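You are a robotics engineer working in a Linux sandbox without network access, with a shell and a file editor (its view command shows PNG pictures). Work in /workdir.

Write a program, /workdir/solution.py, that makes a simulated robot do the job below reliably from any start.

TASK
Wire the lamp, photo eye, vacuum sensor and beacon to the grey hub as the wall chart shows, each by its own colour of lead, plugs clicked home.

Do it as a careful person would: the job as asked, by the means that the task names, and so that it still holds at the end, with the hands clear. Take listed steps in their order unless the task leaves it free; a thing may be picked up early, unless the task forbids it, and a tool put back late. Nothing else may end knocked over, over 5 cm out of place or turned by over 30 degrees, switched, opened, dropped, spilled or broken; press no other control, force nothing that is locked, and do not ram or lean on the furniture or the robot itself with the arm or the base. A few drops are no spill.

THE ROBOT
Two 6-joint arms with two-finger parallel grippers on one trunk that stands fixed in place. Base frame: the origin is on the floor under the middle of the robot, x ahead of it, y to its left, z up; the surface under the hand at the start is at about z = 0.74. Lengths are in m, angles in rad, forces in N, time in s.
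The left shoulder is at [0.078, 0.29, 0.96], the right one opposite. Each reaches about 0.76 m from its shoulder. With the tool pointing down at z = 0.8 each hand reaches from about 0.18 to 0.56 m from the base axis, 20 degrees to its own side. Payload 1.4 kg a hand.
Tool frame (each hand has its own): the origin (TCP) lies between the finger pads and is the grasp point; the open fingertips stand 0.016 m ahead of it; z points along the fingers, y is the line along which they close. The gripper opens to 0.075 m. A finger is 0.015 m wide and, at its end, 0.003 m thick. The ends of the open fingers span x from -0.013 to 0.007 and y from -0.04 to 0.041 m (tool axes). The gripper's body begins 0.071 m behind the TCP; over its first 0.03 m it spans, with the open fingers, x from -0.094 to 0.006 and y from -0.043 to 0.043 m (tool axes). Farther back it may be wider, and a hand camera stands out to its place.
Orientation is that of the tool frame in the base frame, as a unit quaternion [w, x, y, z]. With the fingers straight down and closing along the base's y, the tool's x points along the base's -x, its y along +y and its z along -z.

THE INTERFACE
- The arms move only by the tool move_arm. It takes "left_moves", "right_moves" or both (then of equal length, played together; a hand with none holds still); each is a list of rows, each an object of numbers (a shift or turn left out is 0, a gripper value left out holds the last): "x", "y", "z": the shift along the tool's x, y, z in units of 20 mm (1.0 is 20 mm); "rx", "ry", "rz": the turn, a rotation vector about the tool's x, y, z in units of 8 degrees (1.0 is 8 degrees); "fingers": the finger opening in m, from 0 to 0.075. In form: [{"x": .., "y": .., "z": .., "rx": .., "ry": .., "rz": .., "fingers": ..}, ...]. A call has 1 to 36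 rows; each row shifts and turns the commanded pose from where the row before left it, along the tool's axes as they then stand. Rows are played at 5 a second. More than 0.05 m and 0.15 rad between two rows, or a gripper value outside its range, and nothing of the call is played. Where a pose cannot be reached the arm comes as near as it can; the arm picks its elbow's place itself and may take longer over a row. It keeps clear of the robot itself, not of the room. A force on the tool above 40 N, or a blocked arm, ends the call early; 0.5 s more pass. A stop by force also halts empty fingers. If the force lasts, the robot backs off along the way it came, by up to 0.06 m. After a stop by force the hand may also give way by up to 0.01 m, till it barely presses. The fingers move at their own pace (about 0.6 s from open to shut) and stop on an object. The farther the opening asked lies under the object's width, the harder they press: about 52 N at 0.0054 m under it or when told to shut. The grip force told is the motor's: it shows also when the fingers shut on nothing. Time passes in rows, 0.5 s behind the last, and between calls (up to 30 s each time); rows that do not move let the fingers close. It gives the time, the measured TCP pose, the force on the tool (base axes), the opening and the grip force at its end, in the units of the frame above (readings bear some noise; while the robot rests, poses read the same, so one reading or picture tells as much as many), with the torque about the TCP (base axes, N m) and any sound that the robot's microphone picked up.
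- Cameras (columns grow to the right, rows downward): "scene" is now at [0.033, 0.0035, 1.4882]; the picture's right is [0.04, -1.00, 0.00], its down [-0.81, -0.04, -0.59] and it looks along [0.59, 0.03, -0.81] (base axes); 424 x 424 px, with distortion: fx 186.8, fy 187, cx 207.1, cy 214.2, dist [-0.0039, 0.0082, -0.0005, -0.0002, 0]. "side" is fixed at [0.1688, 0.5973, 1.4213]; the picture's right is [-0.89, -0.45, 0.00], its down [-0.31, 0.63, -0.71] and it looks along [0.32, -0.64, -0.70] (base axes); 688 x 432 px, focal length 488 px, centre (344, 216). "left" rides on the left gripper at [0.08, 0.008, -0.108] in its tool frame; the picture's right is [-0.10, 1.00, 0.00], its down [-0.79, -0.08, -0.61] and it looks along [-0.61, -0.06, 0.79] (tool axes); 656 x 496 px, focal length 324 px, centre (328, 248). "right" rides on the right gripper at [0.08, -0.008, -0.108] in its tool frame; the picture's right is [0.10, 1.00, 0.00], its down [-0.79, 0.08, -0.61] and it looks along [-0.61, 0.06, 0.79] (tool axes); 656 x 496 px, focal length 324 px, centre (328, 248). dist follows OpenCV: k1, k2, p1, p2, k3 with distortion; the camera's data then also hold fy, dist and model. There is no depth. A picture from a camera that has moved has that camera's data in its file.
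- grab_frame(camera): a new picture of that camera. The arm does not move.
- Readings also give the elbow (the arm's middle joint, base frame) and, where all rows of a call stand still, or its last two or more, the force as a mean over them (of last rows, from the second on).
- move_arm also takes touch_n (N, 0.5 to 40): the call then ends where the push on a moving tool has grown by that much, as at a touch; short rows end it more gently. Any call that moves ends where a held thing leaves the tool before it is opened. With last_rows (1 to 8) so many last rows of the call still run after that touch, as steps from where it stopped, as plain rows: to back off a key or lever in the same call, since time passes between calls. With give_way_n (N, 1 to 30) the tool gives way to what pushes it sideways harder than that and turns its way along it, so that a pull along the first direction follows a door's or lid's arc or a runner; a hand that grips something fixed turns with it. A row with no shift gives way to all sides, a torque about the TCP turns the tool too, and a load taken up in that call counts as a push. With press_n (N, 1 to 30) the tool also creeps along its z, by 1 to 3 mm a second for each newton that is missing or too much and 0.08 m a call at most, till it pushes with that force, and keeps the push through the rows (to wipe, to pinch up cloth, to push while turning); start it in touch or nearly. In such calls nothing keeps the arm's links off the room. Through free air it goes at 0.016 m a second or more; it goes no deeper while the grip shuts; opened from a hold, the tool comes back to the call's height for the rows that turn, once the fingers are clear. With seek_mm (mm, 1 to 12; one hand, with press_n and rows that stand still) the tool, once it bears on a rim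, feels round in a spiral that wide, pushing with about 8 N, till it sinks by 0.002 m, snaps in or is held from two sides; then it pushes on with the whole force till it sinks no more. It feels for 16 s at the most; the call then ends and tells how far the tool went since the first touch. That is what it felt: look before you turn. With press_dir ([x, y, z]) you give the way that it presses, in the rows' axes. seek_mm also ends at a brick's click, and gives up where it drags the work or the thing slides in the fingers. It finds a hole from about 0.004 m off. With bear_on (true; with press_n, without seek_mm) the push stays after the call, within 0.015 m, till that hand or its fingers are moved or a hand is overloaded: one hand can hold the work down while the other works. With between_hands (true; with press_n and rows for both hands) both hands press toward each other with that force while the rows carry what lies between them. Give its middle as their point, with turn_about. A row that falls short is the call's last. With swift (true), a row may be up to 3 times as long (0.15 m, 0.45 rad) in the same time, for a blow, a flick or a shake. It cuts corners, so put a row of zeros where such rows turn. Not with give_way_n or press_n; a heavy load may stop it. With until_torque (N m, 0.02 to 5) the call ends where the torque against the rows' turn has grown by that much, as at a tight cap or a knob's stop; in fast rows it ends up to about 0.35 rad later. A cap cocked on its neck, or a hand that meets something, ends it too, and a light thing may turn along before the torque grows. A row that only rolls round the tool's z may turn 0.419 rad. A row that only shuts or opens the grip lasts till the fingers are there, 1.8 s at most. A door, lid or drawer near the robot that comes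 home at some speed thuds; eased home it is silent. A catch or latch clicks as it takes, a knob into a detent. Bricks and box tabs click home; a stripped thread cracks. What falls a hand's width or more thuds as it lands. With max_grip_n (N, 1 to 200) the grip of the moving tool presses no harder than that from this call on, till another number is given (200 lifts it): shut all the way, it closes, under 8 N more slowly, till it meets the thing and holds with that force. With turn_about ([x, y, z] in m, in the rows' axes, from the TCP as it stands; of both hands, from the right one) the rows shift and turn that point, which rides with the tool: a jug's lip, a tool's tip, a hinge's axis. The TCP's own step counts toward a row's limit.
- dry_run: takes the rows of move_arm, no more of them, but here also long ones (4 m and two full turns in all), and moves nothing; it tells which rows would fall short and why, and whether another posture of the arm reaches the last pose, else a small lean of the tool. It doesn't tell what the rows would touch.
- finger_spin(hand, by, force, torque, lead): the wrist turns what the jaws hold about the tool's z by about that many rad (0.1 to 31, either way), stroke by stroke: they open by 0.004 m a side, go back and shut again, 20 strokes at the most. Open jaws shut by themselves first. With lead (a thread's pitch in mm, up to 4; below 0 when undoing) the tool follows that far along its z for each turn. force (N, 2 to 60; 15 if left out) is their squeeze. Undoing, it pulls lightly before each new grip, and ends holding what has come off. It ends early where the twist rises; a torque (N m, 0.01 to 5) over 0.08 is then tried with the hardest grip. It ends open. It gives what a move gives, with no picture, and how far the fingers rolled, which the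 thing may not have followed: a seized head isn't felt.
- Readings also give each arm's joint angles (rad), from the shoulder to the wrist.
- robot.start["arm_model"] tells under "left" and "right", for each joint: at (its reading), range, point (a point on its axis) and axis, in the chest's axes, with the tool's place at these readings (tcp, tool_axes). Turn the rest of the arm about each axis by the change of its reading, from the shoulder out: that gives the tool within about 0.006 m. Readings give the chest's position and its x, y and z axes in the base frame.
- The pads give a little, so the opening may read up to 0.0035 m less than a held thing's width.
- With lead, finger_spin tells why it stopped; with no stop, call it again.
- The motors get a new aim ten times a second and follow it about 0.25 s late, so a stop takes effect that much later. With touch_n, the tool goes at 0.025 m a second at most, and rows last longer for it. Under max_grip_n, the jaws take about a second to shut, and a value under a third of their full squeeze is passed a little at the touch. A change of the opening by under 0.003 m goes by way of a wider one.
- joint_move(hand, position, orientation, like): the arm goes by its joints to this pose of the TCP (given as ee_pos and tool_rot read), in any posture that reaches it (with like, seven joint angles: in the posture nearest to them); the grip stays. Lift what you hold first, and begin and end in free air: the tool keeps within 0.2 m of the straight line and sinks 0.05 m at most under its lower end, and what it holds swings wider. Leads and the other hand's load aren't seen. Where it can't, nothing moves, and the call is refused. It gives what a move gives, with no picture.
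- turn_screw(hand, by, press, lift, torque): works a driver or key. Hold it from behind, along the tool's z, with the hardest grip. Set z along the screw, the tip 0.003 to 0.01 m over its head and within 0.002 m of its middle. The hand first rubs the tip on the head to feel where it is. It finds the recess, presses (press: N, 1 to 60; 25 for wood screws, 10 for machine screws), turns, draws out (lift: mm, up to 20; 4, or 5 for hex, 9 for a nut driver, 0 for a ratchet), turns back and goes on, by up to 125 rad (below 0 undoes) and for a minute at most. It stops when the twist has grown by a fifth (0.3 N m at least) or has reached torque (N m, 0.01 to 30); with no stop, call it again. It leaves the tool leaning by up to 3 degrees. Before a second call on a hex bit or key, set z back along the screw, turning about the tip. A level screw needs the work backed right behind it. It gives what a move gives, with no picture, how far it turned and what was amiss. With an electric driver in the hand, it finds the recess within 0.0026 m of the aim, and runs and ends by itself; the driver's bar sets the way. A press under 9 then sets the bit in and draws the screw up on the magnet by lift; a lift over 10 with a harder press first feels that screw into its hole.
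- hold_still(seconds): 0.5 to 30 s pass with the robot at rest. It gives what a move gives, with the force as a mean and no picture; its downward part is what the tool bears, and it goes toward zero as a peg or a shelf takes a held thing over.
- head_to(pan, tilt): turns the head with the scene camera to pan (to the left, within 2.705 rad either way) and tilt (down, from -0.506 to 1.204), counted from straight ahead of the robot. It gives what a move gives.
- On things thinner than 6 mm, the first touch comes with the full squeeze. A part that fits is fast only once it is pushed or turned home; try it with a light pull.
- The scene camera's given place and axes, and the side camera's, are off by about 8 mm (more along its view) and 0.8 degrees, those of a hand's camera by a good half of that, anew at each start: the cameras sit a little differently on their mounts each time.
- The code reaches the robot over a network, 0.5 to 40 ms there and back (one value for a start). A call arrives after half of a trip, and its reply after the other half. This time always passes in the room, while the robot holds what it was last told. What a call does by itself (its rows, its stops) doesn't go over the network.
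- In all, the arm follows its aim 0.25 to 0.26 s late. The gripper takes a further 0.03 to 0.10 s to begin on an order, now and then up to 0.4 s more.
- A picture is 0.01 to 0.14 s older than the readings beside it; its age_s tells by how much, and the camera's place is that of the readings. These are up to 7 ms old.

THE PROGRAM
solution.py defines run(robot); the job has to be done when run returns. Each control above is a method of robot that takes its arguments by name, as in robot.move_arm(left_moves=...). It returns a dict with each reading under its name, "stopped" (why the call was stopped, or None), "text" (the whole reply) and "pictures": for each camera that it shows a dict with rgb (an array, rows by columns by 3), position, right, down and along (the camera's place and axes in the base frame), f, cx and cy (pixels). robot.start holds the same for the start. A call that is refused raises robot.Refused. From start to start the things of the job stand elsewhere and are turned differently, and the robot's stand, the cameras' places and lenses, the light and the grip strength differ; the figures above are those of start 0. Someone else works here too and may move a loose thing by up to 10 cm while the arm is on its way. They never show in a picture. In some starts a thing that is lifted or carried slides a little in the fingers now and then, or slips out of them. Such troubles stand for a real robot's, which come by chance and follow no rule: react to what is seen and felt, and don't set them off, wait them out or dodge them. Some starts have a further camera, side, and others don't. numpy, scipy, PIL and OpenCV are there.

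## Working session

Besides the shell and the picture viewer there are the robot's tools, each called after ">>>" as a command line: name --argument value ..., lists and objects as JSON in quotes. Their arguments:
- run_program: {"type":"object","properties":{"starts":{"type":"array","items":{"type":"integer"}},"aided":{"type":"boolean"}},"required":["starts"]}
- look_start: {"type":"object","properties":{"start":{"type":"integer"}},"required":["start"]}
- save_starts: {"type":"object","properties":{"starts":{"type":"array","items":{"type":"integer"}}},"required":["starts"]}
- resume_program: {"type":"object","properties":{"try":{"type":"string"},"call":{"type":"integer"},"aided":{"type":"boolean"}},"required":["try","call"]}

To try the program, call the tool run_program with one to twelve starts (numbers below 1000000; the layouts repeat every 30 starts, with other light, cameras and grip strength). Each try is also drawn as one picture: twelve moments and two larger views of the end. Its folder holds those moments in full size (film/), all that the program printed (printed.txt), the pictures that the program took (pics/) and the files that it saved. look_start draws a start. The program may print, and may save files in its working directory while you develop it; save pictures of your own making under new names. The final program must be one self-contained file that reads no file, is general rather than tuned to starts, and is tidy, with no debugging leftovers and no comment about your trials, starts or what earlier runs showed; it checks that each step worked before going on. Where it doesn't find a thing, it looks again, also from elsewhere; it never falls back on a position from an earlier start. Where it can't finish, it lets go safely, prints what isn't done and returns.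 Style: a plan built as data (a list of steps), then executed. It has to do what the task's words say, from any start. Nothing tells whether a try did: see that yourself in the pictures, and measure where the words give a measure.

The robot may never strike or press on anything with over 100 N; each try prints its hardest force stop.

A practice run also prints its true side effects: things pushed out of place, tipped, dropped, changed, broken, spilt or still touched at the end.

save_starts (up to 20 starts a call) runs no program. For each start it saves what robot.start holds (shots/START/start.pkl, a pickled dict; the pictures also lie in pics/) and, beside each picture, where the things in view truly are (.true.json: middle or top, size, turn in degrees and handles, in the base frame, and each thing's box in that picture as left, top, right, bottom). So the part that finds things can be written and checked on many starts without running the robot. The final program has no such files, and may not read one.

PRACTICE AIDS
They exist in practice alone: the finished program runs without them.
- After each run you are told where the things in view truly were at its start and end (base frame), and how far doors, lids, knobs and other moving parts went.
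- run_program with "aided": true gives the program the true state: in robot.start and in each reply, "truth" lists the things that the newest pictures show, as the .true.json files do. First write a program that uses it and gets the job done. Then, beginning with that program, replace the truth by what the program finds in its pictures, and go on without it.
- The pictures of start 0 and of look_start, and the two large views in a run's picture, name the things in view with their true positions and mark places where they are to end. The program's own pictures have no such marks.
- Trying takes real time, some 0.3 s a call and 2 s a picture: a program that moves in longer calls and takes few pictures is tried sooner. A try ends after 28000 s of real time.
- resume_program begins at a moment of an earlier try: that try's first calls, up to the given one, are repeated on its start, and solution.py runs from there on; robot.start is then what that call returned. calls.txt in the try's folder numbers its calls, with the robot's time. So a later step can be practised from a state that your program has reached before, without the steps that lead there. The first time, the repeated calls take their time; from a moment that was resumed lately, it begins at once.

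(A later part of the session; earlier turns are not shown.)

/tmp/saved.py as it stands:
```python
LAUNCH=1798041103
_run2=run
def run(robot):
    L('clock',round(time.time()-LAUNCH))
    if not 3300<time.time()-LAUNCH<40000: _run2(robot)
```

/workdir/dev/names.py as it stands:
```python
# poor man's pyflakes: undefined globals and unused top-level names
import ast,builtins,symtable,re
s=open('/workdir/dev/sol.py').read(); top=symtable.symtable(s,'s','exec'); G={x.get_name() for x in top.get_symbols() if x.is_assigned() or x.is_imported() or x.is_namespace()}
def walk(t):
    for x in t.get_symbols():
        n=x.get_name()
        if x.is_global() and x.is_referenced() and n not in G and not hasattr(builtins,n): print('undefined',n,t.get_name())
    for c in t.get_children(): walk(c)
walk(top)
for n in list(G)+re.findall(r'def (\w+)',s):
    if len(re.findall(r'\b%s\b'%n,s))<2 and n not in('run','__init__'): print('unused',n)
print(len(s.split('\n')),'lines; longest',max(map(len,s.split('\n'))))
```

>>> run_program --starts '[412,413,414,415,416,417,418,419,420,421,422,423]'

```text
start 412: the program ran to its end; ended at 827 s after 593 calls; force stops 0; side effects: none; picture: runs/059_start412/film.png
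truly, at the start (base frame, m): yellow lead middle [0.458, -0.222, 0.742]; yellow plug middle [0.49, -0.091, 0.747], turned -21.0 degrees; yellow plug middle [0.448, -0.087, 0.747], turned -107.0 degrees; red lead middle [0.444, 0.214, 0.743]; red plug middle [0.481, 0.086, 0.747], turned -169.0 degrees; red plug middle [0.441, 0.079, 0.747], turned 19.0 degrees; green lead middle [0.528, 0.254, 0.742]; green plug middle [0.572, 0.113, 0.747], turned 152.0 degrees; green plug middle [0.527, 0.136, 0.747], turned -156.0 degrees; blue lead middle [0.571, -0.182, 0.742]; blue plug middle [0.57, -0.047, 0.747], turned -3.0 degrees; blue plug middle [0.528, -0.054, 0.747], turned -159.0 degrees; spare suction cup middle [0.366, 0.835, 1.058], turned 0.0 degrees; spare suction cup middle [0.434, 0.835, 1.058], turned 0.0 degrees; spare suction cup middle [0.366, 0.9, 1.058], turned 0.0 degrees
truly, at the end (base frame, m): yellow lead middle [0.348, 0.093, 0.813]; yellow plug middle [0.374, 0.205, 0.796], turned -159.0 degrees; yellow plug middle [0.375, 0.095, 0.788], turned -130.0 degrees; red lead middle [0.332, 0.189, 0.794]; red plug middle [0.375, 0.045, 0.788], turned -178.0 degrees; green lead middle [0.331, -0.154, 0.843]; green plug middle [0.375, -0.288, 0.786], turned 101.0 degrees; green plug middle [0.375, -0.005, 0.788], turned 58.0 degrees; blue lead middle [0.363, -0.173, 0.808]; blue plug middle [0.374, -0.17, 0.792], turned -28.0 degrees; blue plug middle [0.375, -0.055, 0.788], turned 167.0 degrees
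setback: the right hand is held back

start 413: the program ran to its end; ended at 763 s after 552 calls; force stops 0; side effects: none; picture: runs/059_start413/film.png
truly, at the start (base frame, m): yellow lead middle [0.421, -0.095, 0.742]; yellow plug middle [0.437, 0.039, 0.747], turned -37.0 degrees; yellow plug middle [0.395, 0.037, 0.747], turned -73.0 degrees; red lead middle [0.444, 0.255, 0.745]; red plug middle [0.427, 0.122, 0.747], turned -12.0 degrees; red plug middle [0.38, 0.142, 0.747], turned 147.0 degrees; green lead middle [0.494, 0.234, 0.744]; green plug middle [0.551, 0.11, 0.747], turned 18.0 degrees; green plug middle [0.509, 0.101, 0.747], turned 15.0 degrees; blue lead middle [0.48, -0.161, 0.742]; blue plug middle [0.522, -0.032, 0.747], turned -19.0 degrees; blue plug middle [0.48, -0.025, 0.747], turned -180.0 degrees
truly, at the end (base frame, m): yellow lead middle [0.386, 0.175, 0.806]; yellow plug middle [0.324, 0.255, 0.796], turned 4.0 degrees; yellow plug middle [0.325, 0.145, 0.788], turned 43.0 degrees; red lead middle [0.339, 0.226, 0.795]; red plug middle [0.325, 0.095, 0.788], turned 12.0 degrees; red plug middle [0.325, 0.37, 0.796], turned 78.0 degrees; green lead middle [0.346, -0.1, 0.799]; green plug middle [0.325, -0.238, 0.786], turned 89.0 degrees; green plug middle [0.325, 0.044, 0.789], turned -105.0 degrees; blue lead middle [0.385, -0.101, 0.806]; blue plug middle [0.325, -0.005, 0.788], turned 8.0 degrees; blue plug middle [0.325, -0.12, 0.792], turned 106.0 degrees

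start 414: the program ran to its end; ended at 786 s after 577 calls; force stops 0; side effects: none; picture: runs/059_start414/film.png
truly, at the start (base frame, m): yellow lead middle [0.435, -0.109, 0.742]; yellow plug middle [0.48, 0.014, 0.747], turned -28.0 degrees; yellow plug middle [0.441, 0.028, 0.747], turned -71.0 degrees; red lead middle [0.437, 0.248, 0.742]; red plug middle [0.476, 0.122, 0.747], turned -176.0 degrees; red plug middle [0.436, 0.111, 0.747], turned 22.0 degrees; green lead middle [0.592, 0.324, 0.742]; green plug middle [0.612, 0.19, 0.747], turned 172.0 degrees; green plug middle [0.57, 0.191, 0.747], turned 22.0 degrees; blue lead middle [0.605, -0.063, 0.742]; blue plug middle [0.594, 0.071, 0.747], turned 1.0 degrees; blue plug middle [0.553, 0.062, 0.747], turned -156.0 degrees
truly, at the end (base frame, m): yellow lead middle [0.294, 0.25, 0.845]; yellow plug middle [0.374, 0.305, 0.797], turned 8.0 degrees; yellow plug middle [0.375, 0.195, 0.788], turned -62.0 degrees; red lead middle [0.422, 0.297, 0.796]; red plug middle [0.375, 0.42, 0.796], turned -109.0 degrees; red plug middle [0.375, 0.145, 0.789], turned -171.0 degrees; green lead middle [0.359, -0.025, 0.8]; green plug middle [0.375, -0.188, 0.786], turned -85.0 degrees; green plug middle [0.375, 0.094, 0.789], turned 1.0 degrees; blue lead middle [0.357, -0.073, 0.811]; blue plug middle [0.375, -0.07, 0.792], turned -26.0 degrees; blue plug middle [0.375, 0.045, 0.788], turned 155.0 degrees

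start 415: the program ran to its end; ended at 954 s after 689 calls; force stops 0; side effects: none; picture: runs/059_start415/film.png
truly, at the start (base frame, m): yellow lead middle [0.425, -0.118, 0.752]; yellow plug middle [0.455, 0.01, 0.747], turned 169.0 degrees; yellow plug middle [0.417, 0.016, 0.747], turned -178.0 degrees; red lead middle [0.472, 0.277, 0.742]; red plug middle [0.486, 0.142, 0.747], turned 157.0 degrees; red plug middle [0.444, 0.145, 0.747], turned 15.0 degrees; green lead middle [0.634, 0.282, 0.742]; green plug middle [0.597, 0.151, 0.747], turned 145.0 degrees; green plug middle [0.561, 0.173, 0.747], turned -22.0 degrees; blue lead middle [0.474, -0.079, 0.75]; blue plug middle [0.547, 0.038, 0.747], turned 147.0 degrees; blue plug middle [0.514, 0.037, 0.747], turned 171.0 degrees
truly, at the end (base frame, m): yellow lead middle [0.302, 0.256, 0.824]; yellow plug middle [0.375, 0.195, 0.788], turned 114.0 degrees; yellow plug middle [0.375, 0.305, 0.796], turned 90.0 degrees; red lead middle [0.384, 0.258, 0.803]; red plug middle [0.375, 0.42, 0.796], turned 166.0 degrees; red plug middle [0.375, 0.145, 0.788], turned -36.0 degrees; green lead middle [0.381, -0.027, 0.806]; green plug middle [0.375, -0.188, 0.786], turned 136.0 degrees; green plug middle [0.375, 0.095, 0.788], turned -39.0 degrees; blue lead middle [0.442, -0.035, 0.799]; blue plug middle [0.374, -0.07, 0.792], turned -100.0 degrees; blue plug middle [0.375, 0.045, 0.788], turned -14.0 degrees
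setback: the left fingers did not close on the plug alone
setback: the left fingers did not close on the plug alone
setback: the left fingers did not close on the plug alone
setback: the left hand is held back

start 416: the program ran to its end; ended at 815 s after 590 calls; force stops 0; side effects: none; picture: runs/059_start416/film.png
truly, at the start (base frame, m): yellow lead middle [0.353, -0.25, 0.742]; yellow plug middle [0.37, -0.116, 0.747], turned -38.0 degrees; yellow plug middle [0.328, -0.118, 0.747], turned -74.0 degrees; red lead middle [0.372, 0.112, 0.742]; red plug middle [0.376, -0.023, 0.747], turned 152.0 degrees; red plug middle [0.334, -0.017, 0.747], turned 10.0 degrees; green lead middle [0.537, 0.095, 0.742]; green plug middle [0.512, -0.039, 0.747], turned 153.0 degrees; green plug middle [0.475, -0.022, 0.747], turned -15.0 degrees; blue lead middle [0.419, -0.31, 0.742]; blue plug middle [0.469, -0.184, 0.747], turned -22.0 degrees; blue plug middle [0.428, -0.175, 0.747], turned 177.0 degrees
truly, at the end (base frame, m): yellow lead middle [0.262, 0.141, 0.814]; yellow plug middle [0.275, 0.045, 0.788], turned 135.0 degrees; yellow plug middle [0.275, 0.155, 0.796], turned 152.0 degrees; red lead middle [0.274, 0.128, 0.819]; red plug middle [0.275, -0.005, 0.788], turned -173.0 degrees; red plug middle [0.275, 0.27, 0.796], turned -112.0 degrees; green lead middle [0.288, -0.206, 0.793]; green plug middle [0.274, -0.338, 0.787], turned 134.0 degrees; green plug middle [0.274, -0.056, 0.789], turned -105.0 degrees; blue lead middle [0.339, -0.197, 0.805]; blue plug middle [0.275, -0.105, 0.788], turned 46.0 degrees; blue plug middle [0.275, -0.22, 0.792], turned 102.0 degrees
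setback: the fingers have come down on something

start 417: the program ran to its end; ended at 1201 s after 857 calls; force stops 0; side effects: none; picture: runs/059_start417/film.png
truly, at the start (base frame, m): yellow lead middle [0.386, -0.08, 0.742]; yellow plug middle [0.435, 0.04, 0.747], turned -35.0 degrees; yellow plug middle [0.397, 0.057, 0.747], turned -68.0 degrees; red lead middle [0.436, 0.336, 0.744]; red plug middle [0.421, 0.202, 0.747], turned 168.0 degrees; red plug middle [0.38, 0.213, 0.747], turned 162.0 degrees; green lead middle [0.504, 0.288, 0.742]; green plug middle [0.558, 0.163, 0.747], turned -169.0 degrees; green plug middle [0.517, 0.157, 0.747], turned 14.0 degrees; blue lead middle [0.585, -0.106, 0.742]; blue plug middle [0.554, 0.026, 0.747], turned 9.0 degrees; blue plug middle [0.515, 0.01, 0.747], turned -147.0 degrees
truly, at the end (base frame, m): yellow lead middle [0.378, 0.191, 0.792]; yellow plug middle [0.325, 0.255, 0.796], turned -104.0 degrees; yellow plug middle [0.325, 0.145, 0.788], turned -52.0 degrees; red lead middle [0.343, 0.237, 0.806]; red plug middle [0.324, 0.096, 0.789], turned 107.0 degrees; red plug middle [0.325, 0.37, 0.796], turned -80.0 degrees; green lead middle [0.309, -0.108, 0.8]; green plug middle [0.325, 0.045, 0.788], turned 3.0 degrees; green plug middle [0.324, -0.238, 0.786], turned 62.0 degrees; blue lead middle [0.391, -0.094, 0.805]; blue plug middle [0.325, -0.005, 0.788], turned 35.0 degrees; blue plug middle [0.325, -0.12, 0.792], turned 108.0 degrees
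setback: the fingers have come down on something
setback: the right hand is held back
setback: the right hand is held back
setback: the right hand is held back
setback: the right hand is held back
setback: the right hand is held back
setback: the red plug is no longer where it was
setback: the right hand is held back
setback: the green plug is no longer where it was
setback: the right hand is held back
setback: the right hand is held back
setback: the right hand is held back

start 418: the program ran to its end; ended at 963 s after 718 calls; force stops 0; side effects: none; picture: runs/059_start418/film.png
truly, at the start (base frame, m): yellow lead middle [0.498, -0.274, 0.742]; yellow plug middle [0.537, -0.144, 0.747], turned -25.0 degrees; yellow plug middle [0.495, -0.139, 0.747], turned -110.0 degrees; red lead middle [0.5, 0.125, 0.742]; red plug middle [0.535, -0.005, 0.747], turned 166.0 degrees; red plug middle [0.493, -0.01, 0.747], turned 24.0 degrees; green lead middle [0.591, 0.262, 0.742]; green plug middle [0.596, 0.128, 0.747], turned 166.0 degrees; green plug middle [0.554, 0.133, 0.747], turned 16.0 degrees; blue lead middle [0.669, -0.132, 0.742]; blue plug middle [0.618, -0.007, 0.747], turned 18.0 degrees; blue plug middle [0.582, -0.029, 0.747], turned -138.0 degrees
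truly, at the end (base frame, m): yellow lead middle [0.367, 0.088, 0.892]; yellow plug middle [0.425, 0.155, 0.796], turned -43.0 degrees; yellow plug middle [0.425, 0.045, 0.788], turned -2.0 degrees; red lead middle [0.374, 0.139, 0.818]; red plug middle [0.425, 0.27, 0.796], turned 22.0 degrees; red plug middle [0.425, -0.005, 0.788], turned -133.0 degrees; green lead middle [0.418, -0.187, 0.804]; green plug middle [0.425, -0.338, 0.786], turned 140.0 degrees; green plug middle [0.425, -0.055, 0.788], turned 54.0 degrees; blue lead middle [0.367, -0.175, 0.792]; blue plug middle [0.425, -0.22, 0.792], turned -138.0 degrees; blue plug middle [0.425, -0.105, 0.788], turned 6.0 degrees
setback: the fingers did not close on the red plug alone
setback: the fingers did not close on the green plug alone
setback: the fingers did not close on the green plug alone
setback: the right hand is held back

start 419: the program ran to its end; ended at 1031 s after 775 calls; force stops 0; side effects: none; picture: runs/059_start419/film.png
truly, at the start (base frame, m): yellow lead middle [0.289, -0.219, 0.742]; yellow plug middle [0.306, -0.09, 0.747], turned -7.0 degrees; yellow plug middle [0.276, -0.085, 0.747], turned -27.0 degrees; red lead middle [0.323, 0.248, 0.743]; red plug middle [0.321, 0.113, 0.747], turned 170.0 degrees; red plug middle [0.281, 0.12, 0.747], turned 165.0 degrees; green lead middle [0.378, 0.25, 0.743]; green plug middle [0.422, 0.123, 0.747], turned 12.0 degrees; green plug middle [0.38, 0.115, 0.747], turned 13.0 degrees; blue lead middle [0.349, -0.101, 0.742]; blue plug middle [0.373, 0.032, 0.747], turned -22.0 degrees; blue plug middle [0.331, 0.033, 0.747], turned -161.0 degrees
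truly, at the end (base frame, m): yellow lead middle [0.29, 0.119, 0.803]; yellow plug middle [0.225, 0.205, 0.796], turned 22.0 degrees; yellow plug middle [0.225, 0.095, 0.788], turned 98.0 degrees; red lead middle [0.25, 0.149, 0.835]; red plug middle [0.225, 0.044, 0.791], turned 78.0 degrees; red plug middle [0.225, 0.319, 0.797], turned -108.0 degrees; green lead middle [0.219, -0.14, 0.796]; green plug middle [0.225, -0.288, 0.786], turned 69.0 degrees; green plug middle [0.225, -0.005, 0.788], turned 143.0 degrees; blue lead middle [0.3, -0.141, 0.8]; blue plug middle [0.225, -0.055, 0.788], turned 81.0 degrees; blue plug middle [0.225, -0.17, 0.793], turned 100.0 degrees
setback: the left hand is held back
setback: the left hand is held back
setback: the left hand is held back
setback: the left hand is held back
setback: the left hand is held back
setback: the left hand is held back
setback: the green lead offers no hold
setback: the green lead offers no hold
setback: the green lead offers no hold
setback: the green lead offers no hold

start 420: the program ran to its end; ended at 859 s after 620 calls; force stops 0; side effects: none; picture: runs/059_start420/film.png
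truly, at the start (base frame, m): yellow lead middle [0.437, -0.152, 0.742]; yellow plug middle [0.427, -0.017, 0.747], turned -3.0 degrees; yellow plug middle [0.386, -0.027, 0.747], turned -89.0 degrees; red lead middle [0.425, 0.261, 0.742]; red plug middle [0.44, 0.127, 0.747], turned 157.0 degrees; red plug middle [0.399, 0.129, 0.747], turned 15.0 degrees; green lead middle [0.567, 0.21, 0.742]; green plug middle [0.526, 0.081, 0.747], turned 146.0 degrees; green plug middle [0.488, 0.1, 0.747], turned -4.0 degrees; blue lead middle [0.552, -0.124, 0.742]; blue plug middle [0.518, 0.007, 0.747], turned 11.0 degrees; blue plug middle [0.479, -0.01, 0.747], turned -145.0 degrees
truly, at the end (base frame, m): yellow lead middle [0.325, 0.183, 0.796]; yellow plug middle [0.325, 0.204, 0.797], turned 81.0 degrees; yellow plug middle [0.325, 0.095, 0.789], turned 119.0 degrees; red lead middle [0.336, 0.182, 0.799]; red plug middle [0.325, 0.045, 0.788], turned 114.0 degrees; red plug middle [0.325, 0.32, 0.796], turned -98.0 degrees; green lead middle [0.337, -0.159, 0.798]; green plug middle [0.325, -0.288, 0.786], turned 141.0 degrees; green plug middle [0.326, -0.005, 0.789], turned -103.0 degrees; blue lead middle [0.39, -0.146, 0.806]; blue plug middle [0.325, -0.055, 0.788], turned 38.0 degrees; blue plug middle [0.325, -0.17, 0.792], turned 109.0 degrees

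start 421: the program ran to its end; ended at 753 s after 562 calls; force stops 0; side effects: none; picture: runs/059_start421/film.png
truly, at the start (base frame, m): yellow lead middle [0.299, -0.244, 0.742]; yellow plug middle [0.337, -0.114, 0.747], turned -24.0 degrees; yellow plug middle [0.295, -0.109, 0.747], turned -109.0 degrees; red lead middle [0.343, 0.211, 0.742]; red plug middle [0.333, 0.076, 0.747], turned 134.0 degrees; red plug middle [0.292, 0.086, 0.747], turned 16.0 degrees; green lead middle [0.42, 0.247, 0.742]; green plug middle [0.43, 0.113, 0.747], turned 168.0 degrees; green plug middle [0.389, 0.116, 0.747], turned 17.0 degrees; blue lead middle [0.452, -0.166, 0.742]; blue plug middle [0.427, -0.033, 0.747], turned 7.0 degrees; blue plug middle [0.387, -0.047, 0.747], turned -149.0 degrees
truly, at the end (base frame, m): yellow lead middle [0.293, 0.085, 0.805]; yellow plug middle [0.224, 0.156, 0.797], turned 4.0 degrees; yellow plug middle [0.225, 0.045, 0.788], turned 97.0 degrees; red lead middle [0.249, 0.148, 0.798]; red plug middle [0.225, -0.006, 0.789], turned 86.0 degrees; red plug middle [0.225, 0.27, 0.796], turned -88.0 degrees; green lead middle [0.244, -0.186, 0.808]; green plug middle [0.225, -0.338, 0.786], turned 113.0 degrees; green plug middle [0.224, -0.055, 0.789], turned -41.0 degrees; blue lead middle [0.28, -0.202, 0.801]; blue plug middle [0.225, -0.22, 0.793], turned 104.0 degrees; blue plug middle [0.225, -0.105, 0.788], turned -101.0 degrees

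start 422: the program ran to its end; ended at 845 s after 604 calls; force stops 0; side effects: none; picture: runs/059_start422/film.png
truly, at the start (base frame, m): yellow lead middle [0.433, -0.162, 0.742]; yellow plug middle [0.47, -0.036, 0.747], turned -23.0 degrees; yellow plug middle [0.43, -0.025, 0.747], turned -71.0 degrees; red lead middle [0.461, 0.236, 0.742]; red plug middle [0.48, 0.102, 0.747], turned 159.0 degrees; red plug middle [0.438, 0.103, 0.747], turned 16.0 degrees; green lead middle [0.626, 0.279, 0.742]; green plug middle [0.574, 0.155, 0.747], turned 141.0 degrees; green plug middle [0.538, 0.177, 0.747], turned -9.0 degrees; blue lead middle [0.591, -0.095, 0.742]; blue plug middle [0.627, 0.036, 0.747], turned -19.0 degrees; blue plug middle [0.585, 0.041, 0.747], turned -175.0 degrees
truly, at the end (base frame, m): yellow lead middle [0.293, 0.201, 0.844]; yellow plug middle [0.374, 0.255, 0.796], turned -12.0 degrees; yellow plug middle [0.375, 0.145, 0.788], turned -53.0 degrees; red lead middle [0.34, 0.236, 0.796]; red plug middle [0.375, 0.37, 0.796], turned 28.0 degrees; red plug middle [0.375, 0.095, 0.788], turned -170.0 degrees; green lead middle [0.359, -0.08, 0.803]; green plug middle [0.375, -0.238, 0.786], turned 167.0 degrees; green plug middle [0.375, 0.045, 0.788], turned -21.0 degrees; blue lead middle [0.346, -0.111, 0.808]; blue plug middle [0.374, -0.12, 0.792], turned -17.0 degrees; blue plug middle [0.375, -0.005, 0.788], turned -2.0 degrees

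start 423: the program ran to its end; ended at 1074 s after 767 calls; force stops 0; side effects: none; picture: runs/059_start423/film.png
truly, at the start (base frame, m): yellow lead middle [0.354, -0.082, 0.744]; yellow plug middle [0.372, 0.052, 0.747], turned 177.0 degrees; yellow plug middle [0.332, 0.051, 0.747], turned 178.0 degrees; red lead middle [0.324, 0.323, 0.742]; red plug middle [0.358, 0.2, 0.747], turned -169.0 degrees; red plug middle [0.319, 0.185, 0.747], turned 30.0 degrees; green lead middle [0.511, 0.26, 0.742]; green plug middle [0.507, 0.125, 0.747], turned 162.0 degrees; green plug middle [0.466, 0.132, 0.747], turned 12.0 degrees; blue lead middle [0.373, -0.087, 0.744]; blue plug middle [0.451, 0.013, 0.747], turned -18.0 degrees; blue plug middle [0.42, 0.049, 0.747], turned -30.0 degrees
truly, at the end (base frame, m): yellow lead middle [0.349, 0.196, 0.794]; yellow plug middle [0.275, 0.255, 0.796], turned 140.0 degrees; yellow plug middle [0.275, 0.145, 0.788], turned 129.0 degrees; red lead middle [0.305, 0.222, 0.8]; red plug middle [0.275, 0.095, 0.788], turned -107.0 degrees; red plug middle [0.275, 0.37, 0.796], turned -103.0 degrees; green lead middle [0.3, -0.097, 0.793]; green plug middle [0.275, -0.237, 0.787], turned 121.0 degrees; green plug middle [0.275, 0.044, 0.789], turned -103.0 degrees; blue lead middle [0.338, -0.094, 0.802]; blue plug middle [0.274, -0.005, 0.789], turned 7.0 degrees; blue plug middle [0.275, -0.12, 0.792], turned 142.0 degrees
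setback: the left arm cannot go on
setback: the yellow plug is no longer where it was
setback: the yellow plug is no longer where it was
```

```bash
cd /workdir; for d in runs/059_*; do echo "== ${d:14}"; cut -c1-150 $d/printed.txt | head -12; done; head -3 runs/059_start412/calls.txt
```

```text
== 412
setback: the right hand is held back
== 413
== 414
== 415
setback: the left fingers did not close on the plug alone
setback: the left fingers did not close on the plug alone
setback: the left fingers did not close on the plug alone
setback: the left hand is held back
== 416
setback: the fingers have come down on something
== 417
setback: the fingers have come down on something
setback: the right hand is held back
setback: the right hand is held back
setback: the right hand is held back
setback: the right hand is held back
setback: the right hand is held back
setback: the red plug is no longer where it was
setback: the right hand is held back
setback: the green plug is no longer where it was
setback: the right hand is held back
setback: the right hand is held back
setback: the right hand is held back
== 418
setback: the fingers did not close on the red plug alone
setback: the fingers did not close on the green plug alone
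setback: the fingers did not close on the green plug alone
setback: the right hand is held back
== 419
setback: the left hand is held back
setback: the left hand is held back
setback: the left hand is held back
setback: the left hand is held back
setback: the left hand is held back
setback: the left hand is held back
setback: the green lead offers no hold
setback: the green lead offers no hold
setback: the green lead offers no hold
setback: the green lead offers no hold
== 420
== 421
== 422
== 423
setback: the left arm cannot go on
setback: the yellow plug is no longer where it was
setback: the yellow plug is no longer where it was
1 2.1 s move_arm
2 6.6 s move_arm
3 6.6 s grab_frame
```

```bash
cd /workdir; ls; ls runs | tail -14; ls runs/059_start412 runs/059_start412/film | head -60; ls runs/059_start412/pics | tail -12; cat runs/059_start412/printed.txt; echo ------; cat runs/059_start419/printed.txt
```

```text
__pycache__
dev
pics
runs
shots
solution.py
src
src_v1
src_v10
src_v11
src_v12
src_v13
src_v14
src_v15
src_v16
src_v2
src_v3
src_v4
src_v5
src_v6
src_v7
src_v8
src_v9
start0
058_start389
058_start401
059_start412
059_start413
059_start414
059_start415
059_start416
059_start417
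059_start418
059_start419
059_start420
059_start421
059_start422
059_start423
runs/059_start412:
calls.txt
film
film.png
pics
printed.txt
solution.py

runs/059_start412/film:
00_0s.png
01_28s.png
02_75s.png
03_106s.png
04_153s.png
05_192s.png
06_268s.png
07_331s.png
08_467s.png
09_582s.png
10_757s.png
11_827s.png
630_right.json
630_right.png
632_right.json
632_right.png
634_right.json
634_right.png
637_left.json
637_left.png
639_left.json
639_left.png
641_left.json
641_left.png
setback: the right hand is held back
------
setback: the left hand is held back
setback: the left hand is held back
setback: the left hand is held back
setback: the left hand is held back
setback: the left hand is held back
setback: the left hand is held back
setback: the green lead offers no hold
setback: the green lead offers no hold
setback: the green lead offers no hold
setback: the green lead offers no hold
```

```bash
cd /workdir; wc -l src/*.py solution.py; cat dev/build.sh; cat dev/batch.sh; cat dev/ed.py
```

```text
   199 src/a_core.py
   380 src/b_vision.py
   245 src/c_world.py
   335 src/d_arm.py
   267 src/e_job.py
   669 src/f_job.py
  2095 solution.py
  4190 total
#!/bin/bash
cd /workdir; cat src/[a-y]_*.py > dev/sol.py
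if [ "$1" = final ]; then cp dev/sol.py solution.py; elif [ -n "$1" ]; then cat dev/sol.py "$@" > solution.py; fi
#!/bin/bash
cd /workdir; cat > /tmp/saved.py <<EOT
LAUNCH=$(date +%s)
_run2=run
def run(robot):
    L('clock',round(time.time()-LAUNCH))
    if not 3300<time.time()-LAUNCH<40000: _run2(robot)
EOT
dev/build.sh dev/hook.py /tmp/saved.py; python3 dev/names.py; date
def sub(path,a,b,n=1):
    path='/workdir/'+path; s=open(path).read(); assert a in s,(path,a); open(path,'w').write(s.replace(a,b,n))
def between(path,a,b,new):
    path='/workdir/'+path; s=open(path).read(); i=s.index(a); j=s.index(b,i) if b else len(s); open(path,'w').write(s[:i]+new+s[j:])
```

View /workdir/runs/059_start412/film.png

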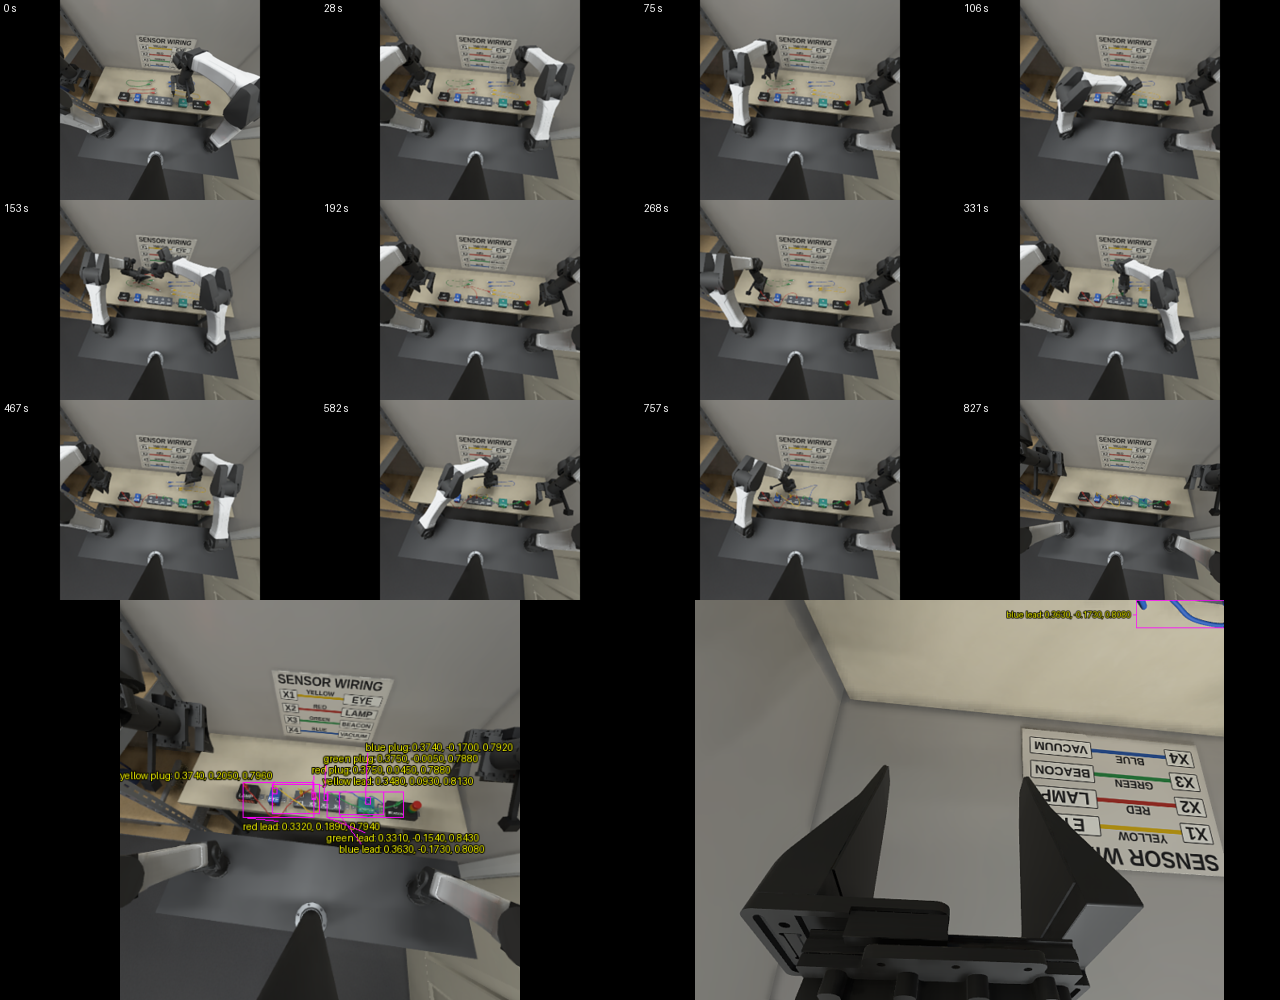

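View /workdir/runs/059_start419/film.png

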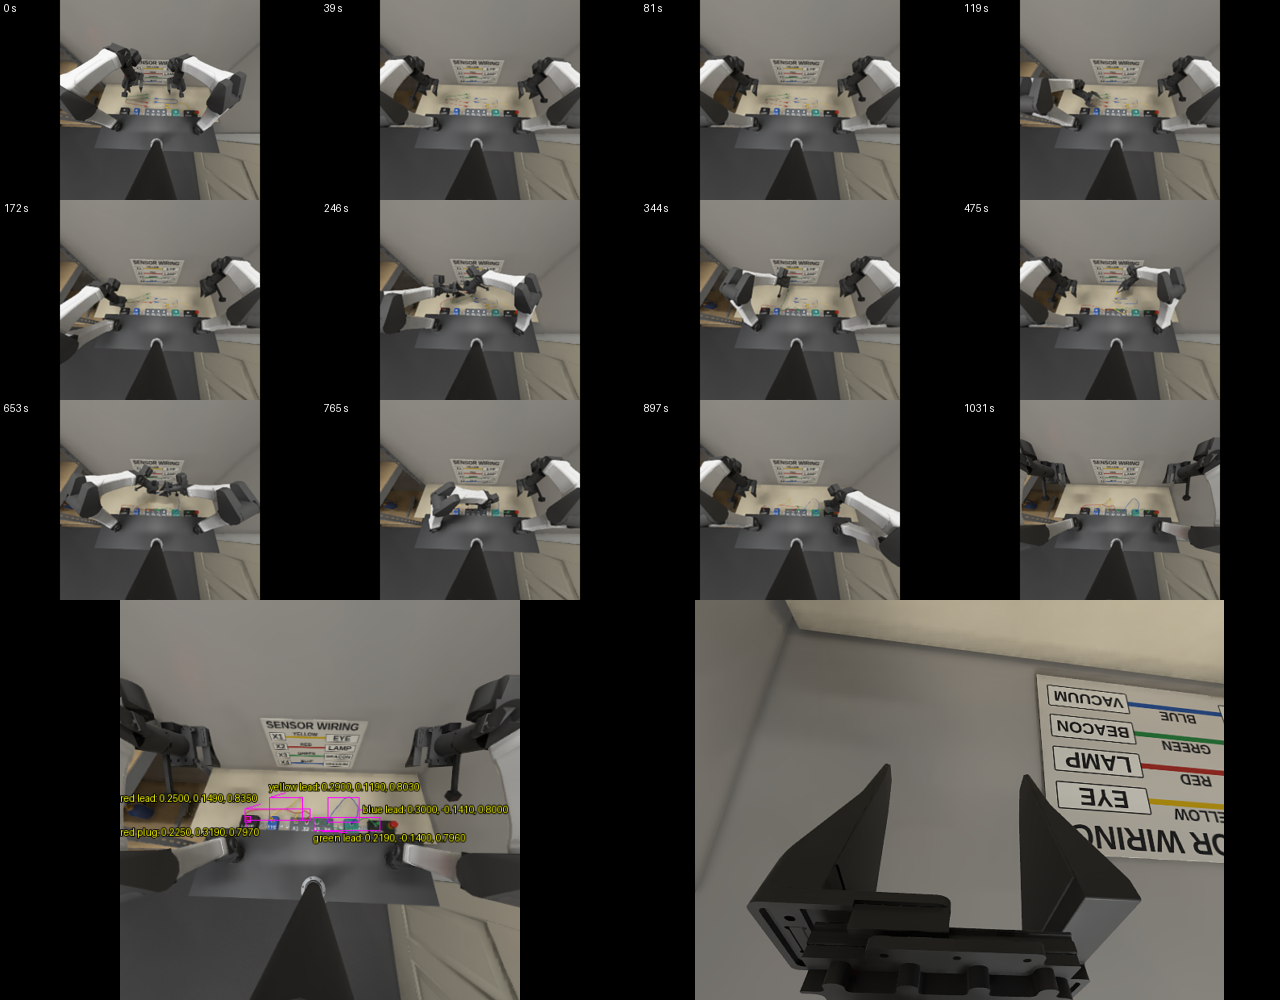

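```bash
cd /workdir; cat src/e_job.py
```

```text
# ---------------------------------------------------------------- choosing poses

FRONT_GRIP, REAR_GRIP, GRIP_SPACING = 0.0175, -0.002, 0.0195
PICK_OPENING, PINCH_OPENING, TAKE_OPENING, RELEASE_OPENING, SHUT = 0.027, 0.013, 0.04, 0.03, 0.013
WITHDRAWAL = 0.045
OVERHANG_COST = 8
PUSHES = (11, 20, 27)
# Angles in degrees from the fingers' direction to the plug's, toward the camera, and what each costs.
PASSING_ANGLES = {-105: 0, -90: 0.1, -120: 0.25, 111: 0.45, 125: 1.3}
SHIFTING_ANGLES = {-55: 0.4, -70: 0.1, -90: 0, -120: 0.2, 60: 0.4, 90: 0.1, 115: 0.5}
PINCHING_ANGLES = {-70: 0.5, -90: 0, -110: 0.5, 70: 0.5, 90: 0, 110: 0.5}
SEATING_ANGLES = {0: 0, -8: 0.3, 15: 1.0, -15: 0.8, -28: 1.7, -40: 2.2}
# A lead keeps the bend that it lay in. Its loop falls toward the wall if the plugs are turned so as to open that bend.
SPLAYS = {"first": 1.9, "wide": 1.3, "narrow": -1.9}


@dataclass
class TableGrasp:
    """A way to have the fingers round a lying plug."""
    cost: float
    arm: Arm
    plug: Plug
    along: float
    opening: float
    angle: float
    roll: float

    def pose(self):
        yaw = np.arctan2(self.plug.axis[1], self.plug.axis[0])
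        R = grasp_axes(heading(yaw), closing_line(yaw, heading(yaw), self.roll + np.pi * (self.angle > 0)), self.angle)
        centre = np.minimum(self.plug.centre, [np.inf, np.inf, TABLE + BODY_RADIUS + 0.001])
        return centre + self.along * heading(yaw) - R @ PAD, R


def spare_room(gaps, balls, centre, growth):
    """The least gap, after an allowance that grows with the distance from the work."""
    return (gaps - growth * np.clip(norm(balls - centre) - 0.02, 0, 0.2)).min(-1)


def closing_line(yaw, axis, roll):
    level = np.cross(UP, heading(yaw))
    return level * np.cos(roll)[..., None] + np.cross(axis, level) * np.sin(roll)[..., None]


def held_angle(plug):
    return np.arctan2(plug.axis[0], plug.axis[2])


def held_along(plug):
    return (PAD - plug.centre) @ plug.axis


def plug_in_hand(colour, angle, along):
    axis = np.array([np.sin(angle), 0, np.cos(angle)])
    return Plug(colour, PAD - along * axis, axis)


def lifted(p, R):
    back = p - 0.025 * R[..., 2]
    return back + UP * np.maximum(TRAVEL_FLOOR + 0.035 - back[..., 2:], 0.02)


def table_grasp(arm, plug, along, angles, opening=PICK_OPENING):
    """The cheapest grasp at one place along a lying plug."""
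    angle, roll = np.radians(grid(list(angles), [0, 8, -8, 16, -16, 24, -24, 32, -32]))
    p, R = TableGrasp(0, arm, plug, along, opening, angle, roll).pose()
    q = arm.joints_for(p, R)
    cost = np.maximum(arm.effort(q), arm.effort(arm.joints_for(lifted(p, R), R))) + 8 * roll ** 2
    cost += np.repeat(list(angles.values()), len(angle) // len(angles))
    balls = arm_balls(arm.hand, q, opening)
    over_table = np.where(BALL_RADII > 0.006, balls[..., 2] - TABLE, 1)
    gaps = [arm.bench.distance(balls) - 0.002, arm.bench.lying_distance(balls, plug.centre), over_table]
    spare = spare_room(np.minimum.reduce(gaps) - BALL_RADII, balls, plug.centre + along * plug.axis, 0.06)
    cost += np.where(spare > -0.0035, 300 * np.maximum(0.003 - spare, 0), np.inf)
    best = cost.argmin()
    return TableGrasp(cost[best], arm, plug, along, opening, angle[best], roll[best])


def clutter(bench, plug, along, opening):
    """A cost for the leads and plugs that the fingers would take along with a plug."""
    out = np.arange(0.008, opening / 2 + 0.005, 0.001)
    s, across = grid(np.linspace(-0.007, 0.007, 8), np.r_[-out, out])
    points = plug.centre + np.outer(along + s, plug.axis) + np.outer(across, np.cross(UP, plug.axis))
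    others = bench.covered(points, [colour for colour in COLOURS if colour != plug.colour])
    end_to_end = bench.lying_distance(plug.centre + (along + 0.008) * plug.axis, plug.centre) < 0.005
    return 10 * np.mean(others | bench.covered(points, [plug.colour]) & (abs(across) > 0.011)) + 3 * end_to_end


def turn_wanted(arm, q, name):
    """How far the plug that the arm holds in this socket is still to be turned about the vertical.

    A lead leaves the hand toward the camera. Its splay counts from the robot's side, away from the other socket.
    """
    bench = arm.bench
    splay = SPLAYS["first" if bench.partner(name) not in bench.plugged else "narrow" if bench.narrow(name) else "wide"]
    x, base = forward(arm.hand, q)[1][..., 0], SIDE[arm.hand] * q[..., 0]
    return np.pi + np.sign(bench.span(name)[1]) * splay - base - (np.arctan2(x[..., 1], x[..., 0]) - base) % (2 * np.pi)


def seating_pose(arm, held, name):
    """The cheapest turn of the hand about the plug in this socket: cost and tool axes."""
    bench, socket = arm.bench, arm.bench.sockets[name]
    upright = Rotation.align_vectors([-UP], [held.axis])[0].as_matrix()
    R = turn(np.outer(np.arange(72) * np.pi / 36, UP)) @ upright
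    p = socket + SEATED * UP - R @ held.centre
    q, above = arm.joints_for(p, R), arm.joints_for(p + 0.06 * UP, R)
    cost = np.maximum(arm.effort(q), arm.effort(above)) - 0.1 * norm(q - arm.joints)
    if bench.cramped:
        awry = abs(turn_wanted(arm, q, name))
        cost += np.interp(awry, [0, 0.35, 0.9, 2, 6], [0, 0.25, 0.7 if bench.narrow(name) else 1.8, 2.5, 5])
    else:
        cost += 0.1 * R[:, 0, 0]
    spare = np.minimum.reduce([spare_room(arm.room(at, RELEASE_OPENING), arm_balls(arm.hand, at, RELEASE_OPENING), socket, 0.06)
                               for at in (q, above)])
    cost += np.where(spare > 0.002, 100 * np.maximum(0.01 - spare, 0), np.inf)
    # A push is an aim far below the hand, and the robot takes no aim that lies in its own body.
    pushing = arm_balls(arm.hand, arm.sprung(arm.readings_at(q), PUSHES[1], held.centre), SHUT)
    cost += np.clip(70 * (BALL_RADII + 0.003 - box_distance(pushing, *PLATFORM)).max(-1), 0, 2)
    return cost.min(), R[cost.argmin()]


def plan_stroke(arm, way):
    """Tool poses a tenth of a radian apart that turn the held plug about the vertical, and which is the present one."""
    p, R = arm.pose
    centre, turns = p + R @ arm.held.centre, turn(np.outer(way * np.arange(-8, 9) / 10, UP))
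    places, axes = centre + turns @ (p - centre), turns @ R
    q = arm.joints_for(places, axes)
    spare = spare_room(arm.room(q, RELEASE_OPENING), arm_balls(arm.hand, q, RELEASE_OPENING), centre, 0.06)
    free = (arm.margin(q) > 0.05) & (spare > min(0.002, spare[8] - 0.001))
    back, on = (np.cumprod(side).sum() for side in (free[7::-1], free[9:]))
    return list(zip(places, axes))[8 - back:9 + on], back


def seating_costs(arm, sockets):
    """For each angle at which the arm could hold a plug to seat it in one of the sockets, the cost."""
    costs = {angle: cost + min(seating_pose(arm, plug_in_hand(None, np.radians(angle), REAR_GRIP), name)[0] + extra
                               for name, extra in sockets.items()) for angle, cost in SEATING_ANGLES.items()}
    return {angle: cost for angle, cost in costs.items() if np.isfinite(cost)}


def passing_costs(arms, sockets):
    """For each giver and angle at which it could hold a plug, the extra cost of getting it seated by the other hand."""
    def misfit(giving, taking):
        return np.inf if giving > 0 and (taking > 0 or giving + taking < 110) else 0.025 * abs(abs(giving) + taking - 108)

    table = []
    for giver in arms:
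        seating = seating_costs(giver.other, sockets).items()
        table.append([cost + min((onward + misfit(angle, other) for other, onward in seating), default=np.inf)
                      for angle, cost in PASSING_ANGLES.items()])
    return {giver: dict(zip(PASSING_ANGLES, costs - np.min(table, initial=10))) for giver, costs in zip(arms, table)}


def with_turning(costs, giver, plug):
    """Plugs are passed on pointing to the giver's side; turning one that way drags its lead about, or even twists it."""
    turning = np.arccos(np.clip(plug.axis @ heading(np.radians(-70 * SIDE[giver.hand])), -1, 1))
    return {angle: cost + 0.4 * turning + 2 * (angle > 0) * max(turning - 1.3, 0) for angle, cost in costs.items()}


def taking_way(p, R):
    """The taker comes down on the lead from above, then forward along it."""
    return [p - 0.05 * R[..., 2] + 0.05 * UP, p - 0.04 * R[..., 2] + 0.006 * UP, p - 0.022 * R[..., 2], p]


def plan_passing(giver, sockets):
    """The giver's posture, and the taker's place along the plug, angle and line of closing; None if there is no way.

    The giver stays steep, so that the lead cannot come to lie on it.
    """
    bench, taker, held = giver.bench, giver.other, giver.held
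    now, angles = held.moved(*giver.pose), seating_costs(taker, sockets)
    along = min(REAR_GRIP, held_along(held) - GRIP_SPACING - 0.002 * (held_angle(held) > 0))
    if not angles or along < -0.009:
        return None
    behind, y, z, yaw, dip = grid([0.02, 0.07, 0.12, 0.17], np.linspace(-0.16, 0.16, 5), [0.89, 0.92, 0.95],
                                  np.radians(np.arange(0, 360, 15)), np.radians([0, 10, 20, 30, 40]))
    place, axis = np.c_[bench.hub[0] + behind, y, z], heading(yaw) * np.cos(dip)[:, None] - np.outer(np.sin(dip), UP)
    rolls = np.radians(np.arange(-45, 46, 15)) + np.pi * (held_angle(held) > 0)
    R = grasp_axes(axis[:, None], closing_line(yaw[:, None], axis[:, None], rolls), held_angle(held))
    giving, leaving = (giver.joints_for(place[:, None] - R @ (held.centre + back * UP), R) for back in (0, WITHDRAWAL))
    giving_cost = giver.effort(giving) + np.where(R[..., 2, 2] < -0.62, 1.5 * R[..., 2, 2], np.inf)
    giving_cost += (3 * norm((place - now.centre)[:, :2]) + 5 * abs(z - 0.925) + 6 * np.maximum(0.11 - behind, 0)
                    + 0.3 * np.arccos(np.clip(heading(yaw) @ now.axis, -1, 1)))[:, None]
    good = np.isfinite(giving_cost).any(1) & bench.within_reach(held.colour, place, axis)
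    place, axis, yaw, giving, leaving, giving_cost = (values[good] for values in (place, axis, yaw, giving, leaving, giving_cost))
    tilt, angle = np.radians(grid([0, 15, -15, 30, -30, 180, 165, 195, 150, 210], list(angles)))
    R = grasp_axes(axis[:, None], closing_line(yaw[:, None], axis[:, None], tilt), angle)
    way = [taker.joints_for(p, R) for p in taking_way((place + along * axis)[:, None] - R @ PAD, R)]
    taking_cost = np.maximum(taker.effort(way[0]), taker.effort(way[-1])) + 1.5 * R[..., 2, 2] + 1.5 * np.sin(tilt) ** 2
    taking_cost += np.tile(list(angles.values()), len(tilt) // len(angles)) + (1 if bench.cramped else -0.25) * R[..., 2, 0]
    taking_cost += 4 * abs(np.sin(tilt)) * (R[..., 2, 0] > 0.85)
    cost = giving_cost[:, :, None] + taking_cost[:, None] + 2 * (angle > 0) * (held_angle(held) > 0)
    choices = np.argwhere(np.isfinite(cost))
    choices = choices[np.argsort(cost[tuple(choices.T)])]
    stages = [(giving, SHUT, way[-1], SHUT), *((q, RELEASE_OPENING, way[-1], SHUT) for q in (giving, leaving)),
              *((giving, SHUT, q, TAKE_OPENING) for q in way[::-1])]
    for batch in np.array_split(choices[:40000], 100):
        for offering, giver_width, taking, taker_width in stages:
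            k, g, t = batch.T
            mine, theirs = arm_balls(giver.hand, offering[k, g], giver_width), arm_balls(taker.hand, taking[k, t], taker_width)
            room = np.minimum(bench.distance(mine, True), bench.distance(theirs, True)) - BALL_RADII
            batch = batch[(spare_room(gaps_between(mine, theirs), mine, place[k, None], 0.12) > 0.0025) & (room.min(-1) > 0.012)]
        for k, g, t in batch:
            return giving[k, g], along, angle[t], R[k, t, :, 1]
    return None


def plan_laying(arm, sockets, tries):
    """Where to lay the held plug so that it is easy to pick up for passing on, even if its lead pushes it astray."""
    bench, now = arm.bench, arm.held.moved(*arm.pose)
    givers = passing_costs((arm, arm.other), sockets)
    angle = np.degrees(held_angle(arm.held))
    angles = {np.copysign(np.clip(abs(angle), 58, 125), angle): 0}
    options, caution = [], min(1 + tries / 2, 3)
    for x, y, yaw in zip(*grid([0.08, 0.12, 0.16], np.linspace(-0.2, 0.2, 9), np.arange(12) * np.pi / 6)):
        plug = Plug(now.colour, np.array([bench.hub[0] + x, y, TABLE + BODY_RADIUS]), heading(yaw))
        grasp = table_grasp(arm, plug, held_along(arm.held), angles)
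        if np.isfinite(grasp.cost) and bench.within_reach(plug.colour, plug.centre, plug.axis):
            grasp.cost += 3 * norm(plug.centre - now.centre) + 0.5 * np.arccos(np.clip(plug.axis @ now.axis, -1, 1))
            grasp.cost += 12 * max((now.centre - plug.centre) @ now.axis, 0)
            grasp.cost += crowding(bench, plug.centre + 0.01 * plug.axis, plug.colour)
            strayed = Plug(plug.colour, plug.centre + [0.02 * caution, 0, 0], unit(plug.axis + [0.15 * caution, 0, 0]))
            grasp.cost += caution * min(8, *(table_grasp(giver, strayed, FRONT_GRIP, with_turning(costs, giver, plug)).cost
                                             for giver, costs in givers.items()))
            options.append(grasp)
    return min(options, key=lambda grasp: grasp.cost, default=None)


def plan_hanging(arm, socket):
    """The postures that hoist a lead by one plug and lower the other plug onto an open place of the table."""
    bench = arm.bench
    places = np.transpose(grid(bench.hub[0] + np.r_[0.1, 0.14], socket[1] + np.r_[-0.18, -0.12, 0.12, 0.18], [TABLE]))
    yaw, dip = grid(np.arange(-4, 5) * np.pi / 8, [-0.3, 0, 0.3])
    R = turn(np.outer(yaw, UP)) @ turn(np.outer(dip - np.pi / 2, [0, 1, 0])) @ FINGERS_DOWN
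    hangers = np.array([0 * places + socket + 0.5 * UP, places + 0.55 * UP, places + 0.3 * UP])
    q = arm.joints_for(hangers[:, :, None] + 0.07 * R[:, :, 2], R)
    cost = np.where(arm.travel_gap(q, SHUT) > 0.02, arm.effort(q), np.inf).sum(0)
    cost += np.array([[crowding(bench, place, arm.held.colour) + 4 * abs(place[1])] for place in places])
    k, j = np.unravel_index(cost.argmin(), cost.shape)
    return q[:, k, j] if np.isfinite(cost[k, j]) else []


def plan_swinging(arm, pinch, socket):
    """The cost and the tool poses for turning a pinched lead round its plug, away from the robot."""
    share = np.linspace(0, 1, 13)[:, None, None]
    first, way, lean = grid(np.r_[-0.4, 0, 0.4, 2.74, 3.14, 3.54], [1, -1], [0, 0.2, -0.2])
    bearing = np.arctan2(*(pinch - socket)[1::-1])
    yaws = share * (way * (-way * bearing % (2 * np.pi)))[:, None] * UP
    swings = turn(yaws.reshape(-1, 3)).reshape(*yaws.shape, 3)
    R = turn(np.outer(lean, [0, 1, 0])) @ swings @ turn(np.outer(first, UP)) @ FINGERS_DOWN
    rise = np.sin(np.pi * share)
    p = socket + swings @ (pinch - socket) * (1 - rise * [0.3, 0.3, 0]) + 0.012 * rise * UP
    q, above = arm.joints_for(p, R), arm.joints_for(p + 0.07 * UP, R)
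    free = np.cumprod((np.minimum(arm.margin(q), arm.margin(above)) > 0.07) & (arm.room(q, 0.02).min(-1) > 0), 0)
    cost = 0.2 * abs(np.sin(first)) + abs(lean) - 0.3 * free.sum(0) + 0.1 * norm(q[0] - arm.joints)
    cost = np.where(free[6], cost, np.inf)
    best = cost.argmin()
    return cost[best], arm, list(zip(p[:, best], R[:, best]))[:free[:, best].sum()]


def crowding(bench, place, colour):
    """A cost for the other leads round and above a place on the table."""
    around = place + np.arange(0.004, 0.04, 0.004)[:, None, None] * CIRCLE
    others = [other for other in COLOURS if other != colour]
    return 15 * bench.covered(around, others).mean() + OVERHANG_COST * bench.overhang(place)
```

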